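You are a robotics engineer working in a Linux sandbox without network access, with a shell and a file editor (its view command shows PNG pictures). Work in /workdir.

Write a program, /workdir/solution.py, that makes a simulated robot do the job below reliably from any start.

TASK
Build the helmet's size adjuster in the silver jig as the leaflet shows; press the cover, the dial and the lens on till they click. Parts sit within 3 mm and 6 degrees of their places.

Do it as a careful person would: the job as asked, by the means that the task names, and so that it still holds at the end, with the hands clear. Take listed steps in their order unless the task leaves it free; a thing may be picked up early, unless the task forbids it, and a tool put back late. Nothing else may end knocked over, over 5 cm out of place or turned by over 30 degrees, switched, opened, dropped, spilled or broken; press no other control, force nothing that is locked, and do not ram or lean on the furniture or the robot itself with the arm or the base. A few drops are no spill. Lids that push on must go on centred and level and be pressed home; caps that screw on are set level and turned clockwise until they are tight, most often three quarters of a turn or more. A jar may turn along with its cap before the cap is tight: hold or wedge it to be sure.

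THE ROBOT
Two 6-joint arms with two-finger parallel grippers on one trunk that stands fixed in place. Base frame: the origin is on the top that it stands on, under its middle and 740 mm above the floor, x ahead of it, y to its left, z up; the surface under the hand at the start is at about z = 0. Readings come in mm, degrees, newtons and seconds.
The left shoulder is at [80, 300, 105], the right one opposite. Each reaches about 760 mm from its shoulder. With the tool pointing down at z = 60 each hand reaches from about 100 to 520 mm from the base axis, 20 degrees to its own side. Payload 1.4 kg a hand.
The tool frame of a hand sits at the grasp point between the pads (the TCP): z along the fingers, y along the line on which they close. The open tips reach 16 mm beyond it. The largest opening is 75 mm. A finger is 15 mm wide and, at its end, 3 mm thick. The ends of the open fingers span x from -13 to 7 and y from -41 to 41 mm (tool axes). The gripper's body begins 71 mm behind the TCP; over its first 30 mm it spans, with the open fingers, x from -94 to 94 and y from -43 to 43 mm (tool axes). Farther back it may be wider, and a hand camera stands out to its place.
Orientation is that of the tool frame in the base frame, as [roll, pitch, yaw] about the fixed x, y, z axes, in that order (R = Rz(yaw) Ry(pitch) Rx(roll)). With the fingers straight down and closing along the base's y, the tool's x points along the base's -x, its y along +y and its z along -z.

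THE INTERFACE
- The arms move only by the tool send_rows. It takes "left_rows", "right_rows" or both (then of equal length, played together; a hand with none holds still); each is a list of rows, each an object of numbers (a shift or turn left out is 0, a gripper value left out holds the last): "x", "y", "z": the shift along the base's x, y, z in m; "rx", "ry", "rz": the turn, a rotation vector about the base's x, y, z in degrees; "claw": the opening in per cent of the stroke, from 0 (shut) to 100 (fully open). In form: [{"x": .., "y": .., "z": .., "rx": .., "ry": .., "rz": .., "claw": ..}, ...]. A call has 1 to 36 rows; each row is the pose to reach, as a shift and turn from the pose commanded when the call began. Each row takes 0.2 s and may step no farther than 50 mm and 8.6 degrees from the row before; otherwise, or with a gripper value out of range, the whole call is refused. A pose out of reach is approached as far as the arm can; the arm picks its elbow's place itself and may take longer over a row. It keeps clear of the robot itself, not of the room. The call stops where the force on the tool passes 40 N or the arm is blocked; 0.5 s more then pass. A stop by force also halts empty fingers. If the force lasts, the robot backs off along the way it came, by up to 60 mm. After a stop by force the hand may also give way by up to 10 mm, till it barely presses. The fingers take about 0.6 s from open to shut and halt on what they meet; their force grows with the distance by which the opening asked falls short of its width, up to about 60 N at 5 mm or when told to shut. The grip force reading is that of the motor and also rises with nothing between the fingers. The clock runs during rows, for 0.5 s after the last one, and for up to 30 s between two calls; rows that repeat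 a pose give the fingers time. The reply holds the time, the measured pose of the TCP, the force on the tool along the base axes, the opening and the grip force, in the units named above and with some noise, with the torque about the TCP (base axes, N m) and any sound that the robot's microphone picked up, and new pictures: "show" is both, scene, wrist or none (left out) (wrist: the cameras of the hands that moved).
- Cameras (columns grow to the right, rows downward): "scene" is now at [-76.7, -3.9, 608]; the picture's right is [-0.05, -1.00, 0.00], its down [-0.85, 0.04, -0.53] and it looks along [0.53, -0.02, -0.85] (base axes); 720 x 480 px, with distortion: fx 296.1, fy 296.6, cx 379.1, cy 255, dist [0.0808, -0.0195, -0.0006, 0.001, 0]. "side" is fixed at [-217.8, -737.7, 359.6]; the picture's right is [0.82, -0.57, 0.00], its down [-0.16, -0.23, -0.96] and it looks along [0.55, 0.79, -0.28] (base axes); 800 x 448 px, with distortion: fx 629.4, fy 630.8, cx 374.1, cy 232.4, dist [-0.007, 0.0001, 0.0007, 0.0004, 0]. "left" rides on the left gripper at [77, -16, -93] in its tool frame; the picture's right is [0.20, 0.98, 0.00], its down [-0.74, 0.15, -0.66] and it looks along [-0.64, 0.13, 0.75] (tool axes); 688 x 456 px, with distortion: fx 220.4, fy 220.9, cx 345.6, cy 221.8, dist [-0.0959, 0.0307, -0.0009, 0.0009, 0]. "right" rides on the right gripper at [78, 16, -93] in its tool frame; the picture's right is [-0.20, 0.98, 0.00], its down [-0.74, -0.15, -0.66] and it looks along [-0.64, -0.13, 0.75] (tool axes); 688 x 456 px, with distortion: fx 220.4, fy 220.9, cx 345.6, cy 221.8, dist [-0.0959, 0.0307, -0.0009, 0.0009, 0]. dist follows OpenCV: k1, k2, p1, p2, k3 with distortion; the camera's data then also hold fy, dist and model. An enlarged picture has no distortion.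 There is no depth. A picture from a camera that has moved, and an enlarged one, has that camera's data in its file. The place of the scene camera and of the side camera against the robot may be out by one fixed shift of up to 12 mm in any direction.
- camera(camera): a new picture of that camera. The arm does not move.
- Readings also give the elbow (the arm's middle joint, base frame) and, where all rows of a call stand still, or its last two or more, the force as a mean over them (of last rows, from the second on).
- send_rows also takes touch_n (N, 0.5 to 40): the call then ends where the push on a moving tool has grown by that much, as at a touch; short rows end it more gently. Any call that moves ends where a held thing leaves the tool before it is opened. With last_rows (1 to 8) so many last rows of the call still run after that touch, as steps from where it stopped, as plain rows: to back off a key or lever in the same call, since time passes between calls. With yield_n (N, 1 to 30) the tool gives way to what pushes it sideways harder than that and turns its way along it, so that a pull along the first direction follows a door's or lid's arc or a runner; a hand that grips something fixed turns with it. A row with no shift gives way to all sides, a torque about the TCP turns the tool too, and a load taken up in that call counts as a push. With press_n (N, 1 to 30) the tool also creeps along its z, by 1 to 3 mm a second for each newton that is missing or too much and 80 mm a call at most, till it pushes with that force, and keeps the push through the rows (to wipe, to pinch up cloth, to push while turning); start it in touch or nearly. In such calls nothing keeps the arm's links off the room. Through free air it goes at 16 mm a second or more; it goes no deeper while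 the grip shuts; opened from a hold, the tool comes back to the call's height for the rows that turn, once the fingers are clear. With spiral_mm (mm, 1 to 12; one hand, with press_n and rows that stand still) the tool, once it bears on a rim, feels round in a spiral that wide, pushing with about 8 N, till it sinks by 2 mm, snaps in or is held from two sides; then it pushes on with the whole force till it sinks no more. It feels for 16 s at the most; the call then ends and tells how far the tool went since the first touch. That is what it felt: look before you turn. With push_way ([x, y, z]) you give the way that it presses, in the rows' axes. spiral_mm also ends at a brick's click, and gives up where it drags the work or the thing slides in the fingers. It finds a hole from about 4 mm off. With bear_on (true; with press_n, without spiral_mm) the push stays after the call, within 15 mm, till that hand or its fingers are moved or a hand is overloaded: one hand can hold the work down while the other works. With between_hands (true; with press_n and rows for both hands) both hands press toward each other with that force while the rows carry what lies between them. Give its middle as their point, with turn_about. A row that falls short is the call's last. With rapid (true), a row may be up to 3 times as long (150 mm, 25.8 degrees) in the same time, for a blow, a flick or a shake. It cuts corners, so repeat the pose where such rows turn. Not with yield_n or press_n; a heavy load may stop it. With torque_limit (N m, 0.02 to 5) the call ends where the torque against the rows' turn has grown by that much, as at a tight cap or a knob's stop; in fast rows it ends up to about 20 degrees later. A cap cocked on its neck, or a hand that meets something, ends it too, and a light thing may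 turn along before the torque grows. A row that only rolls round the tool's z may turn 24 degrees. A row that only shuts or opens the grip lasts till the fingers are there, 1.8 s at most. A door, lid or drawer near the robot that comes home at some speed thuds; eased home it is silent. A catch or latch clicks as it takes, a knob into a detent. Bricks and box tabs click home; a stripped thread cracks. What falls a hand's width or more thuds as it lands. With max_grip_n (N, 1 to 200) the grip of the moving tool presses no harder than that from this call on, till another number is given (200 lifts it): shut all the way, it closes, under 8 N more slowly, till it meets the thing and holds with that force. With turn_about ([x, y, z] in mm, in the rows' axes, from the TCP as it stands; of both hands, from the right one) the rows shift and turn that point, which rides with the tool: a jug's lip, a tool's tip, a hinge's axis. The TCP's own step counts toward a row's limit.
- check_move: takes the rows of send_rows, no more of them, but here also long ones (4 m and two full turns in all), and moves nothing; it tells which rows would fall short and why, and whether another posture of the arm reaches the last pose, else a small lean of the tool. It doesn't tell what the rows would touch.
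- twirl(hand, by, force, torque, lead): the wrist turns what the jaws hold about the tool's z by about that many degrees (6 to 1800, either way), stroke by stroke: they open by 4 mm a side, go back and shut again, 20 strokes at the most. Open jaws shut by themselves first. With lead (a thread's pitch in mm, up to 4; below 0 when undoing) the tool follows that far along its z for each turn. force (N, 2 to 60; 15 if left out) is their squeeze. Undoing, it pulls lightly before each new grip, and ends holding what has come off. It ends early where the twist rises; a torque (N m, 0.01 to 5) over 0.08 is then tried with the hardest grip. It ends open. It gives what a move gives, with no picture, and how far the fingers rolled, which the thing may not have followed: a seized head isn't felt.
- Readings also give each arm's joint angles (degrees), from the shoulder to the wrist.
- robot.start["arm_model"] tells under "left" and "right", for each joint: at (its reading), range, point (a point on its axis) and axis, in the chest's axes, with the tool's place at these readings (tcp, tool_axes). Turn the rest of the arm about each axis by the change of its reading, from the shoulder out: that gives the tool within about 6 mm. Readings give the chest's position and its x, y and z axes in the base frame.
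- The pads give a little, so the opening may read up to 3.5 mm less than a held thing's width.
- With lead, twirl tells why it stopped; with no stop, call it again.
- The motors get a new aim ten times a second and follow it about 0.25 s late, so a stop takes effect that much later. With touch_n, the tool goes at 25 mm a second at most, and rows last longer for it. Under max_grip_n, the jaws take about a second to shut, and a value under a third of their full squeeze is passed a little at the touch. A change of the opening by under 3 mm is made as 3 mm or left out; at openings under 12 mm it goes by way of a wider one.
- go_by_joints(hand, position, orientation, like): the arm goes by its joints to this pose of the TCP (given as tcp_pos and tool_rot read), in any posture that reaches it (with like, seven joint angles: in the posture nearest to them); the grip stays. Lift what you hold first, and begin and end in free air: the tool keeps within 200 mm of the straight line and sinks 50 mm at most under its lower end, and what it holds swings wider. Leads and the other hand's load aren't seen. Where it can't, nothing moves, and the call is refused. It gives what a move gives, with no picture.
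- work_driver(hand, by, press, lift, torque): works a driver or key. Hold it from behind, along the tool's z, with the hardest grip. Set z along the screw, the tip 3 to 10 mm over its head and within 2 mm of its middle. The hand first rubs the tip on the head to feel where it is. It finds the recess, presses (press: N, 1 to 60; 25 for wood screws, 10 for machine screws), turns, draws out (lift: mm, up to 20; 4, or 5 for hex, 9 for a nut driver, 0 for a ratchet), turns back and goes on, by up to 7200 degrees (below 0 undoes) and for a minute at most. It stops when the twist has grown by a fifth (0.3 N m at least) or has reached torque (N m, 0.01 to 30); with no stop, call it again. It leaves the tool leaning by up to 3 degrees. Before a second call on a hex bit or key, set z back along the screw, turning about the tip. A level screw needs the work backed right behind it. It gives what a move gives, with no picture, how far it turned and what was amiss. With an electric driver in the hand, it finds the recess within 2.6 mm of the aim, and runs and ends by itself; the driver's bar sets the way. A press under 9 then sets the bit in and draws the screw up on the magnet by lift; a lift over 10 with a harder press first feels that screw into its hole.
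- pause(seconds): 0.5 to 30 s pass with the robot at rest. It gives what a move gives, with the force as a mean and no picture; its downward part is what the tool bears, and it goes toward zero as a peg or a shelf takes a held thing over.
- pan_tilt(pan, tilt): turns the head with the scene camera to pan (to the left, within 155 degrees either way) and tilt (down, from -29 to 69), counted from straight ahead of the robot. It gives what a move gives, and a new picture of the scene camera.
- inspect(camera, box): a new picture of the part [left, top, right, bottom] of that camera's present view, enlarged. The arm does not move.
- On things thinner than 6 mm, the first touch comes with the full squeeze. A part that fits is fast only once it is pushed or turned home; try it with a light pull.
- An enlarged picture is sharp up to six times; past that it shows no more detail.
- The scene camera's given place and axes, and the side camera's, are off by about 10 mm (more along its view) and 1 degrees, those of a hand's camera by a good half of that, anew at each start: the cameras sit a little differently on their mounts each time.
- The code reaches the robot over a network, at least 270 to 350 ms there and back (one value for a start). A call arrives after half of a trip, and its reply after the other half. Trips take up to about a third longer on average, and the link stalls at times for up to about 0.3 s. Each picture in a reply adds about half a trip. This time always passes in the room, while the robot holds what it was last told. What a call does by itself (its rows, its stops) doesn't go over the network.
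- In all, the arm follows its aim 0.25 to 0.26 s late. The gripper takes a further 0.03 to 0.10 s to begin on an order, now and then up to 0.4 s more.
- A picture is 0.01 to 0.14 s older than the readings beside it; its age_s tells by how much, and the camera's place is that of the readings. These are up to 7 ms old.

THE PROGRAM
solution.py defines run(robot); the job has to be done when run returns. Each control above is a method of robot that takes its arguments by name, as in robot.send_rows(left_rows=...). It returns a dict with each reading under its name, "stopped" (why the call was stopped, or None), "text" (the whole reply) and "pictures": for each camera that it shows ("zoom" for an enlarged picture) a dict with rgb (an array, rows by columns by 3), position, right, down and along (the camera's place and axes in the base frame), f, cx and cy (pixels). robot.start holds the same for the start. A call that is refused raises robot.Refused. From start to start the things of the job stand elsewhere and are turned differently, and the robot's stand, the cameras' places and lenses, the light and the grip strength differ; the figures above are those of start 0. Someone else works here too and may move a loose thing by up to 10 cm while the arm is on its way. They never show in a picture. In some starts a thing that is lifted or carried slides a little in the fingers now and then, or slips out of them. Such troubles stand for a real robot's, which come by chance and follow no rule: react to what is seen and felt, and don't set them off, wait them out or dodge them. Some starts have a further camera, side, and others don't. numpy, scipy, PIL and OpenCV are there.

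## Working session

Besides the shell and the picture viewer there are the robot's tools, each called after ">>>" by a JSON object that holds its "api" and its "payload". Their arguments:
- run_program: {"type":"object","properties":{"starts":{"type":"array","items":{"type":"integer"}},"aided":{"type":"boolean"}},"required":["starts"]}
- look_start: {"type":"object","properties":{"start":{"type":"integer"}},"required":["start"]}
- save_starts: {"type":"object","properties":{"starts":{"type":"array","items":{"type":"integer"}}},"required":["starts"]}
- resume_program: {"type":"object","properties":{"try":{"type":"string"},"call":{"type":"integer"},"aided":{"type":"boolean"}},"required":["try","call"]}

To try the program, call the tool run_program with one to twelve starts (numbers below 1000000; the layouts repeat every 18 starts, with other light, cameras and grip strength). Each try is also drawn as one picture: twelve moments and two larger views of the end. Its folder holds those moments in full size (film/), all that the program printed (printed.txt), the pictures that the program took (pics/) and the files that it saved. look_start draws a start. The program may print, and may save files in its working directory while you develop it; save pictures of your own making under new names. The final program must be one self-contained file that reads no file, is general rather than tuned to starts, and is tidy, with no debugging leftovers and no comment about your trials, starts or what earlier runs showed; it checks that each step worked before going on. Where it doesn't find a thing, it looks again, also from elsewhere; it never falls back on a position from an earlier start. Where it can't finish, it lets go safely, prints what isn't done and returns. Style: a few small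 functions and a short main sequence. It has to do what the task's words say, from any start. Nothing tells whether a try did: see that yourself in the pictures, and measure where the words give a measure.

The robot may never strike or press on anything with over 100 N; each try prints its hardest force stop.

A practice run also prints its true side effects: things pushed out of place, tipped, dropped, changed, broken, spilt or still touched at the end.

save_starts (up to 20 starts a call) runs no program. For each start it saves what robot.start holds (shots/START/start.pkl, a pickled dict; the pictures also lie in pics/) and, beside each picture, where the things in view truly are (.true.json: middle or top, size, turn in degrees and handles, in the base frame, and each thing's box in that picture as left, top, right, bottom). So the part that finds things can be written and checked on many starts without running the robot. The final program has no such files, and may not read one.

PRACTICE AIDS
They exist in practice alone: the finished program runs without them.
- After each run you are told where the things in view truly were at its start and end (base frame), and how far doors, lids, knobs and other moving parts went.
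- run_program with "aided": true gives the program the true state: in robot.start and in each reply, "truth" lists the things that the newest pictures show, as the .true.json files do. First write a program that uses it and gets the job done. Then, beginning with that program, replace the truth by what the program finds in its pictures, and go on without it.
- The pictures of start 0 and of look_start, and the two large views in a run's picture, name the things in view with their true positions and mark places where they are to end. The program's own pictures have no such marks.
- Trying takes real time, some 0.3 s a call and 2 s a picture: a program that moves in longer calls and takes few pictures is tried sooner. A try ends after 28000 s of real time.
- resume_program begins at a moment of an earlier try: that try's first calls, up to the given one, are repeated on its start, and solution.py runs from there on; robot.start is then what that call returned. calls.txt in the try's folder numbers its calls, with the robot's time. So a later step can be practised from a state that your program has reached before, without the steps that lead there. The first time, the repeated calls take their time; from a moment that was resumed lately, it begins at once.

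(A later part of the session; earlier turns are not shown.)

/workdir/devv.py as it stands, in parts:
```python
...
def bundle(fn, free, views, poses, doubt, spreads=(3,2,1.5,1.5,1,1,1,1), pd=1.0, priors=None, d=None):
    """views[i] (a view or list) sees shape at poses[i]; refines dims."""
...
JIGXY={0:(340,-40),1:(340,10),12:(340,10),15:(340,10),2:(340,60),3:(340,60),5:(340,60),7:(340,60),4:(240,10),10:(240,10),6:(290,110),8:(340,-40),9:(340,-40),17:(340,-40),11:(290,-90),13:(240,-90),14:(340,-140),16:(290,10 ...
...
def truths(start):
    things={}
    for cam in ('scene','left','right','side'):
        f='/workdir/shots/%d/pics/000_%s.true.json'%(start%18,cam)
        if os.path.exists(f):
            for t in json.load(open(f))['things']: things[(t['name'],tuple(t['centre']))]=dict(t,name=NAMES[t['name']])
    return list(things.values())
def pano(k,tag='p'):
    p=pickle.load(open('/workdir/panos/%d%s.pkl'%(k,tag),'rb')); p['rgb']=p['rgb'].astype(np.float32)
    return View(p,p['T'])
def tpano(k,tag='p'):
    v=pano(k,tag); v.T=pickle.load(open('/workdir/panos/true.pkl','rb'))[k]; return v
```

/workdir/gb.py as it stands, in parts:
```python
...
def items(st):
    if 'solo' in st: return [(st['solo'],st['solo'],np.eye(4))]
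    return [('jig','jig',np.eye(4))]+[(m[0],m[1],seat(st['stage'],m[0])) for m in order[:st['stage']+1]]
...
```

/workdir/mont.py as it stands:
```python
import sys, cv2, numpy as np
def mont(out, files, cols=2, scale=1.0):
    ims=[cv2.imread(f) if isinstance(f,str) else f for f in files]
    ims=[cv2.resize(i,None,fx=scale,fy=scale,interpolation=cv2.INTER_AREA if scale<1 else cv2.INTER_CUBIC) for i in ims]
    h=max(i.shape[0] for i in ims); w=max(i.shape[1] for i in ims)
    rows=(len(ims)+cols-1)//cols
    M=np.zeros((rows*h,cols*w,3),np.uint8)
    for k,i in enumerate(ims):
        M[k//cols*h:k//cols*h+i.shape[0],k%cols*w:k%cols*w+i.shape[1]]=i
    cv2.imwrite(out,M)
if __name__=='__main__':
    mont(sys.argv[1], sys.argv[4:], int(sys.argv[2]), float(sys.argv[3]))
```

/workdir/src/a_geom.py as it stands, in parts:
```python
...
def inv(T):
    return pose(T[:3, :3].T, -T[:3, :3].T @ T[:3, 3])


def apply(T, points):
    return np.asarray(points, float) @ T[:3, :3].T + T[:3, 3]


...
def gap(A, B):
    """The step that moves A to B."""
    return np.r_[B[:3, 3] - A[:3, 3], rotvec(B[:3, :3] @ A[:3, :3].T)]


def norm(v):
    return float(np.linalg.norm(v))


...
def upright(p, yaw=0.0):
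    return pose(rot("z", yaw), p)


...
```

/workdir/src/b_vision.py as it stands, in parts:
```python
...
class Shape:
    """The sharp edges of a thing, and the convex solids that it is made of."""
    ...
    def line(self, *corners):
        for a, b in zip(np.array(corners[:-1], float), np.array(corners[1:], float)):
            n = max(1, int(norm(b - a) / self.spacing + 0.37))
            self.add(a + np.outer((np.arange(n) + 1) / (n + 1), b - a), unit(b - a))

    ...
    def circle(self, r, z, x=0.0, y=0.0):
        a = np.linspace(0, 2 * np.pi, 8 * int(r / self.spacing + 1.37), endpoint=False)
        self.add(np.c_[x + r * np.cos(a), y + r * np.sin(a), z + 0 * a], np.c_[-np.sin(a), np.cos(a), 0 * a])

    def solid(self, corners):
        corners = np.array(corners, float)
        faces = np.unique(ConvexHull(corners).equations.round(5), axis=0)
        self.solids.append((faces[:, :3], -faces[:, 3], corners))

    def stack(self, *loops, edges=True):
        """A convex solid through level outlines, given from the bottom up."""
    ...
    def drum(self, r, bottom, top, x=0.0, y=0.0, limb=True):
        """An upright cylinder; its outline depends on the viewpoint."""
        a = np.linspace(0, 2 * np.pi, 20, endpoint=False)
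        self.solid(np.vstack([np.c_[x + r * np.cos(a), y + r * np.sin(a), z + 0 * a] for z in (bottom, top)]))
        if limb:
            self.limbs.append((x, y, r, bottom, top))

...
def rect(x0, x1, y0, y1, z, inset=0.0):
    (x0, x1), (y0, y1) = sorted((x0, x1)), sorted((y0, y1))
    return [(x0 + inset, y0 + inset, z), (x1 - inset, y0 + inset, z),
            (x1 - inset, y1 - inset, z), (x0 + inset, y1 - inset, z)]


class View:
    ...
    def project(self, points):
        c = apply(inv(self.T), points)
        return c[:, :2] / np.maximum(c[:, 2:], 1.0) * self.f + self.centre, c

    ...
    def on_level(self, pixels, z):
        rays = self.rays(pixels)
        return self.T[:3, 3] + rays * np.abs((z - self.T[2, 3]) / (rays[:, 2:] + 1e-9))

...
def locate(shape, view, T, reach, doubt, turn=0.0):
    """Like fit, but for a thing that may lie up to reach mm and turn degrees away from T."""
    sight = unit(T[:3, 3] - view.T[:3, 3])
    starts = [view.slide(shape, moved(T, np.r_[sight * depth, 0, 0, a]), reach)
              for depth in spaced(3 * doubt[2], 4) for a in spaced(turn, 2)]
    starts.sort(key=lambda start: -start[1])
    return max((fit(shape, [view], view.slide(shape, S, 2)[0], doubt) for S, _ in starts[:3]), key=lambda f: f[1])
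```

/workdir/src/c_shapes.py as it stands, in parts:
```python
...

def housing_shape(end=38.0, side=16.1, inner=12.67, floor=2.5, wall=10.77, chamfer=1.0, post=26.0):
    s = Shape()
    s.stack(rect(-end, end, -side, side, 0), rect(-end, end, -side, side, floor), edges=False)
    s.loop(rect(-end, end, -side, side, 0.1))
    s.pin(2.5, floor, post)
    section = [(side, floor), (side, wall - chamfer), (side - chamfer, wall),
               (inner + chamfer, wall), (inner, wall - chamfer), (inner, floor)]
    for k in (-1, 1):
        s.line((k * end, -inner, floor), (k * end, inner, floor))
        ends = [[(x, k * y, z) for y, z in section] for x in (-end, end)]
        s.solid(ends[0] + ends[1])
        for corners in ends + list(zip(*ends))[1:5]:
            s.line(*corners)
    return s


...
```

View /workdir/v/a.png

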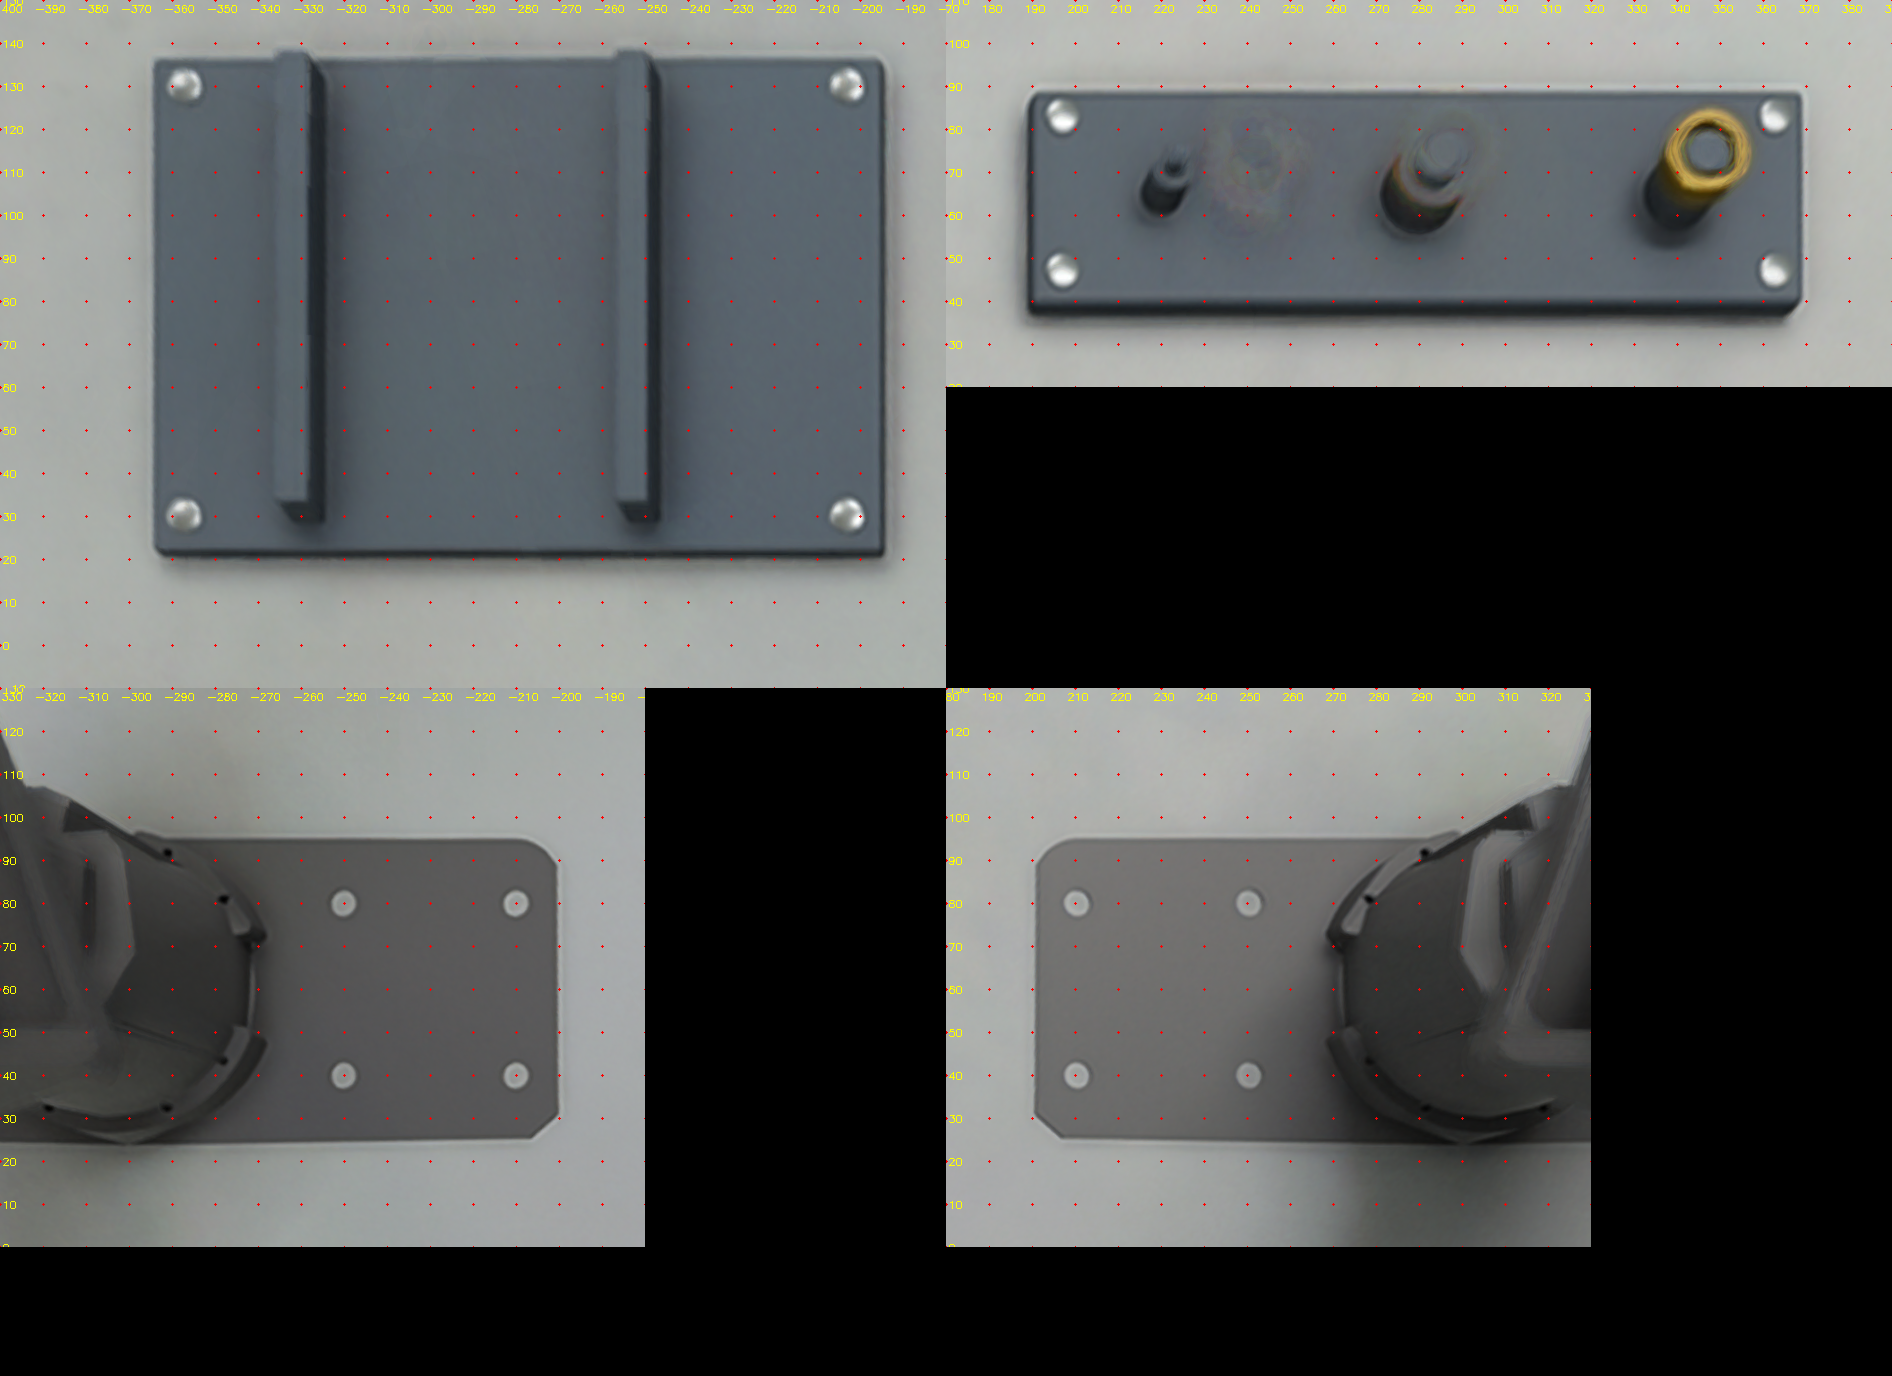

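View /workdir/v/b.png

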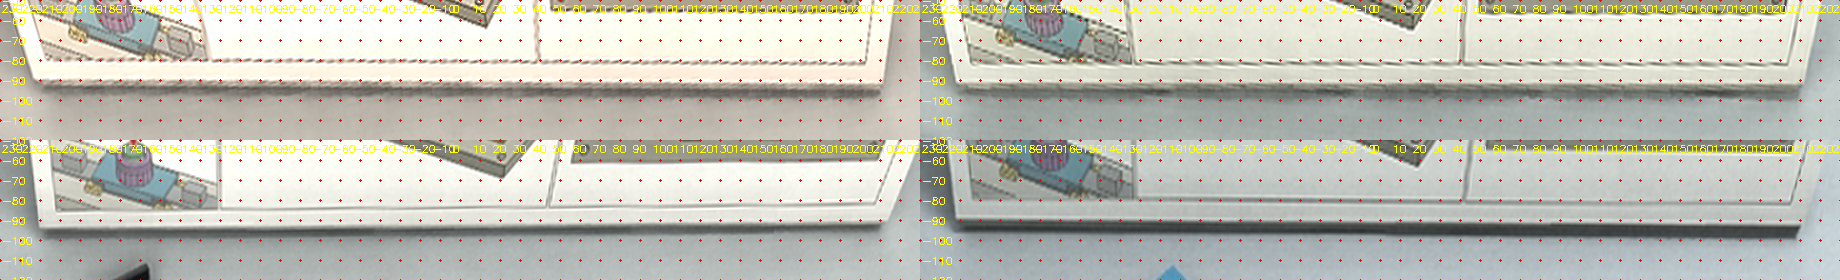

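View /workdir/start0/pics/000_side.png

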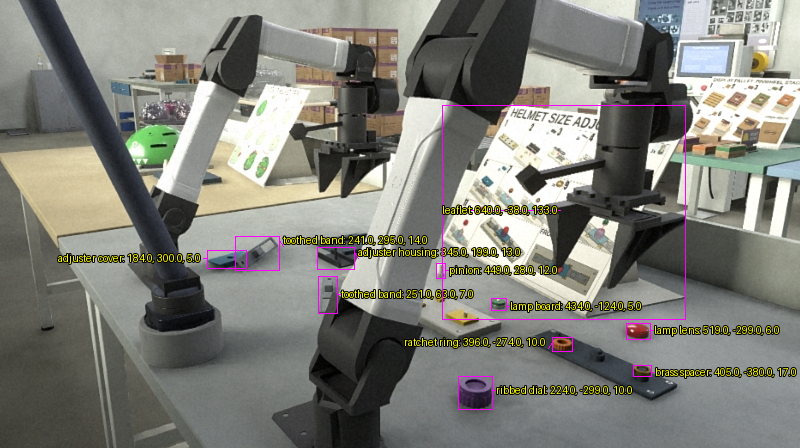

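```bash
cd /workdir && python - <<'E'
s=open('src/c_shapes.py').read()
s=s.replace('''def housing_shape(''','''def rail_tray_shape():
    s = Shape(2.0)
    s.stack(*(rect(-85, 85, -57.5, 57.5, z) for z in (0, 4)))
    for x in -49, 29:
        s.stack(*(rect(x - 4, x + 4, -51, 51, z) for z in (4, 12)))
    for x, y in itertools.product((-77, 77), (-50, 50)):
        s.circle(3.8, 4.5, x, y)
    return s


def peg_tray_shape():
    s = Shape(2.0)
    s.stack(*(rect(-89.5, 89.5, -24, 24, z) for z in (0, 6)))
    for x, r in (-60, 5), (0, 9), (60, 8):
        s.drum(r, 6, 14, x)
        s.circle(r, 6.1, x)
    for x, y in itertools.product((-83, 83), (-18, 18)):
        s.circle(3.8, 6.5, x, y)
    return s


def leaflet_shape(half=210.0, run=0.51, foot=2.0, frame=8.0):
    """The leaning leaflet; its origin is the middle of its front foot."""
    s = Shape(3.0)
    s.solid(rect(-half, half, -2, 191, 0) + rect(-half, half, 263 * run, 191, 265))
    for inset in 0, frame:
        s.line(*[(k * (half - inset), z * run - 2.5, foot + z) for k, z in ((-1, 120), (-1, inset), (1, inset), (1, 120))])
    return s


def stand_shape():
    """The robot's own stand: the mast, and the feet and plates of the arms."""
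    s = Shape()
    s.drum(54, 0, 48, limb=False)
    s.drum(45, 48, 110, limb=False)
    s.solid(rect(-22, 22, -22, 22, 110) + rect(-110, -40, -25, 25, 600))
    for k in (-1, 1):
        s.stack(rect(25, 95, k * 200, k * 400, 0), rect(25, 95, k * 200, k * 400, 2), edges=False)
        s.drum(42, 2, 60, 60, k * 300, limb=False)
        s.drum(62, 60, 140, 60, k * 300, limb=False)
        for a, b in ((25, 208), (25, 270)), ((95, 210), (95, 270)), ((33, 200), (87, 200)):
            s.line((a[0], k * a[1], 2.05), (b[0], k * b[1], 2.05))
        for x, y in itertools.product((40, 80), (210, 250)):
            s.circle(3, 2.05, x, k * y)
    return s


def housing_shape(''')
open('src/c_shapes.py','w').write(s)
E
cat > t1.py <<'E'
from devv import *
V=[tpano(k) for k in range(18)]
Ls=[]
for k in range(18):
    t=[t for t in truths(k) if t['name']=='leaflet'][0]; Ls.append(upright((*t['centre'][:2],0),t['yaw'])@upright((0,-94,0)))
d,P=bundle(leaflet_shape,['half','run','foot','frame'],V,Ls,(1,1,.1,.01,.01,.5),(6,4,3,2,1.5,1,1),pd=3)
print(np.mean([gap(inv(a)@a,inv(a)@b) for a,b in zip(Ls,P)],0))
st=stand_shape()
for k in range(18):
    v=pano(k); T,sh=locate(st,v,np.eye(4),50,(12,12,8,.7,.7,1),2)
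    E=inv(T)@v.T@inv(V[k].T)   # true -> registered
    errs=[]
    for p in [(340,0,0),(500,300,0),(500,-300,0),(150,450,0),(150,-450,0)]:
        px=V[k].project(np.array([p],float))[0]; T0=v.T; v.T=inv(T)@T0; errs.append(norm(v.on_level(px,0)[0]-p)); v.T=T0
    print(k,round(sh,2),np.array(errs))
E
python t1.py
```

```text
half=209.44(0.09)  run=0.56(0.00)  foot=4.63(0.24)  frame=7.65(0.02)
share [0.82 0.86 0.85 0.86 0.82 0.82 0.8  0.85 0.85 0.85 0.82 0.84 0.86 0.83 0.85 0.84 0.85 0.84]
[-0.22  0.02  0.   -0.    0.    0.03]
0 0.0 [15.41 27.91 10.3  33.89  3.63]
1 0.0 [11.19 10.75 23.55  9.25 27.31]
2 0.0 [34.76 40.89 46.52 28.53 40.9 ]
3 0.0 [25.98 39.74 54.99 26.1  53.11]
4 0.0 [38.88 57.96 47.94 42.98 29.64]
5 0.0 [20.66 26.95 42.19 15.79 38.72]
6 0.0 [38.59 55.79 56.52 36.87 40.06]
7 0.0 [16.83 25.81 25.14 22.02 17.46]
8 0.0 [13.6  16.96 25.89  9.44 25.04]
9 0.0 [12.09 31.22 16.26 38.03 16.64]
10 0.0 [21.13 32.47 26.22 32.06 18.2 ]
11 0.0 [ 9.05  7.49 21.63 10.46 23.71]
12 0.0 [20.28 35.82 41.77 26.82 38.27]
13 0.0 [31.94 45.25 40.58 36.11 29.45]
14 0.0 [11.94 23.16 34.19 27.84 42.43]
15 0.0 [13.1   8.6  22.77  8.08 29.95]
16 0.0 [28.3  55.26 30.12 48.52  5.91]
17 0.0 [16.47 31.46 27.52 28.66 19.7 ]
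```

```bash
cd /workdir && sed -i 's/s.solid(rect(-22, 22, -22, 22, 110) + rect(-110, -40, -25, 25, 600))/s.solid(rect(-35, 20, -22, 22, 110) + rect(-150, -70, -25, 25, 400))/; s/def leaflet_shape(half=210.0, run=0.51, foot=2.0, frame=8.0)/def leaflet_shape(half=209.5, run=0.56, foot=4.6, frame=7.65)/' src/c_shapes.py && sed -i '/^d,P=bundle/d; /^print(np.mean/d' t1.py && python t1.py
```

```text
0 0.91 [0.61 0.32 0.83 0.72 1.77]
1 0.92 [0.2  0.87 1.   0.73 0.74]
2 0.9 [0.33 0.01 0.46 1.09 0.56]
3 0.58 [3.49 8.56 5.98 8.56 2.59]
4 0.91 [0.82 3.1  2.38 0.59 0.09]
5 0.91 [0.29 1.83 2.66 1.36 0.56]
6 0.91 [1.11 5.45 3.55 1.08 1.3 ]
7 0.91 [0.18 0.87 1.8  1.04 0.34]
8 0.91 [0.28 1.42 2.44 1.38 0.3 ]
9 0.91 [0.18 1.19 0.58 0.96 1.78]
10 0.92 [0.72 1.27 0.56 1.   0.39]
11 0.9 [0.12 0.29 0.92 1.08 0.31]
12 0.91 [0.84 3.05 3.66 0.88 0.81]
13 0.9 [1.03 2.19 0.82 2.2  0.62]
14 0.9 [0.85 3.54 2.58 0.73 0.67]
15 0.9 [0.41 0.9  1.34 1.52 1.29]
16 0.9 [1.56 4.58 4.87 0.18 0.35]
17 0.9 [0.67 2.15 2.63 0.39 0.46]
```

```bash
cd /workdir && cat > t2.py <<'E'
from devv import *
V=[tpano(k) for k in range(18)]
rows={}
crops={}
for k,v in enumerate(V):
    table=np.median(v.rgb[::8,400:1500:8].reshape(-1,3),0)
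    im=cv2.GaussianBlur(v.rgb/table*np.float32(.6),(0,0),1.0).astype(np.float32)
    hsv=cv2.cvtColor(im,cv2.COLOR_RGB2HSV)
    J=upright((*JIGXY[k],0),-90)
    ts=truths(k)+[dict(name='pad',centre=apply(J,(100,0,17)),size=[14,14,1]),dict(name='tray',centre=apply(J,(-220,80,4)),size=[20,20,1]),dict(name='jig',centre=apply(J,(65,0,12)),size=[20,20,1])]
    for t in ts:
        if t['name'] in('leaflet',): continue
        px,c=v.project(np.array([t['centre']],float)); r=int(min(t['size'][:2])/2*v.f/c[0,2]*.8); u,w=px[0].astype(int)
        if u-r<0 or u+r>=1938: continue
        p=hsv[w-r:w+r+1,u-r:u+r+1].reshape(-1,3); q=p[p[:,1]*p[:,2]>=np.percentile(p[:,1]*p[:,2],50)]
        rows.setdefault(t['name'],[]).append([np.median((q[:,0]+30)%360-30),np.median(q[:,1]),np.median(q[:,2])/.6,np.median(p[:,2])/.6])
        if t['name'] in ('pinion','spacer','ring','board'): crops.setdefault(t['name'],[]).append((v.rgb/table*160)[w-26:w+26,u-26:u+26,::-1].clip(0,255).astype(np.uint8))
for n,r in rows.items():
    r=np.array(r); print(n,'hue',np.percentile(r[:,0],[0,10,50,90,100]),'sat',np.percentile(r[:,1],[0,10,50,100]),'val',np.percentile(r[:,3],[0,10,50,90,100]))
mont('v/a.png',sum(crops.values(),[]),18,2)
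E
python t2.py
```

```text
housing hue [ 92.95 236.98 263.95 288.21 297.86] sat [0.01 0.03 0.04 0.06] val [0.27 0.29 0.35 0.48 0.99]
band hue [211.67 218.61 223.18 228.92 237.4 ] sat [0.04 0.04 0.05 0.09] val [0.66 0.69 0.86 0.93 0.96]
pinion hue [ 18.8   32.55  39.11  50.1  210.72] sat [0.04 0.05 0.08 0.11] val [0.78 0.8  0.95 1.21 1.29]
ring hue [23.33 23.8  25.92 29.23 30.24] sat [0.46 0.48 0.59 0.72] val [0.87 0.92 1.   1.18 1.23]
spacer hue [40.41 40.46 41.25 44.46 45.35] sat [0.54 0.55 0.59 0.61] val [0.64 0.65 0.7  0.73 0.76]
board hue [130.26 131.55 134.5  138.59 140.97] sat [0.2  0.23 0.36 0.47] val [0.81 0.83 0.9  1.04 1.08]
cover hue [198.54 198.93 200.13 201.58 204.25] sat [0.34 0.45 0.53 0.6 ] val [0.86 0.89 1.   1.12 1.13]
dial hue [275.   276.45 277.74 279.4  279.83] sat [0.21 0.23 0.33 0.45] val [0.81 0.85 0.95 1.12 1.14]
lens hue [-1.02 -0.88 -0.34  0.17  0.6 ] sat [0.7  0.71 0.73 0.76] val [1.15 1.18 1.22 1.28 1.35]
pad hue [44.88 45.18 48.48 52.71 58.98] sat [0.35 0.41 0.57 0.64] val [1.24 1.32 1.44 1.53 1.6 ]
tray hue [212.11 212.63 213.64 215.25 216.09] sat [0.16 0.16 0.18 0.2 ] val [0.61 0.62 0.65 0.69 0.72]
jig hue [ -3.82   6.8   27.18  34.2  288.07] sat [0.01 0.02 0.05 0.06] val [1.23 1.27 1.3  1.41 1.46]
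```

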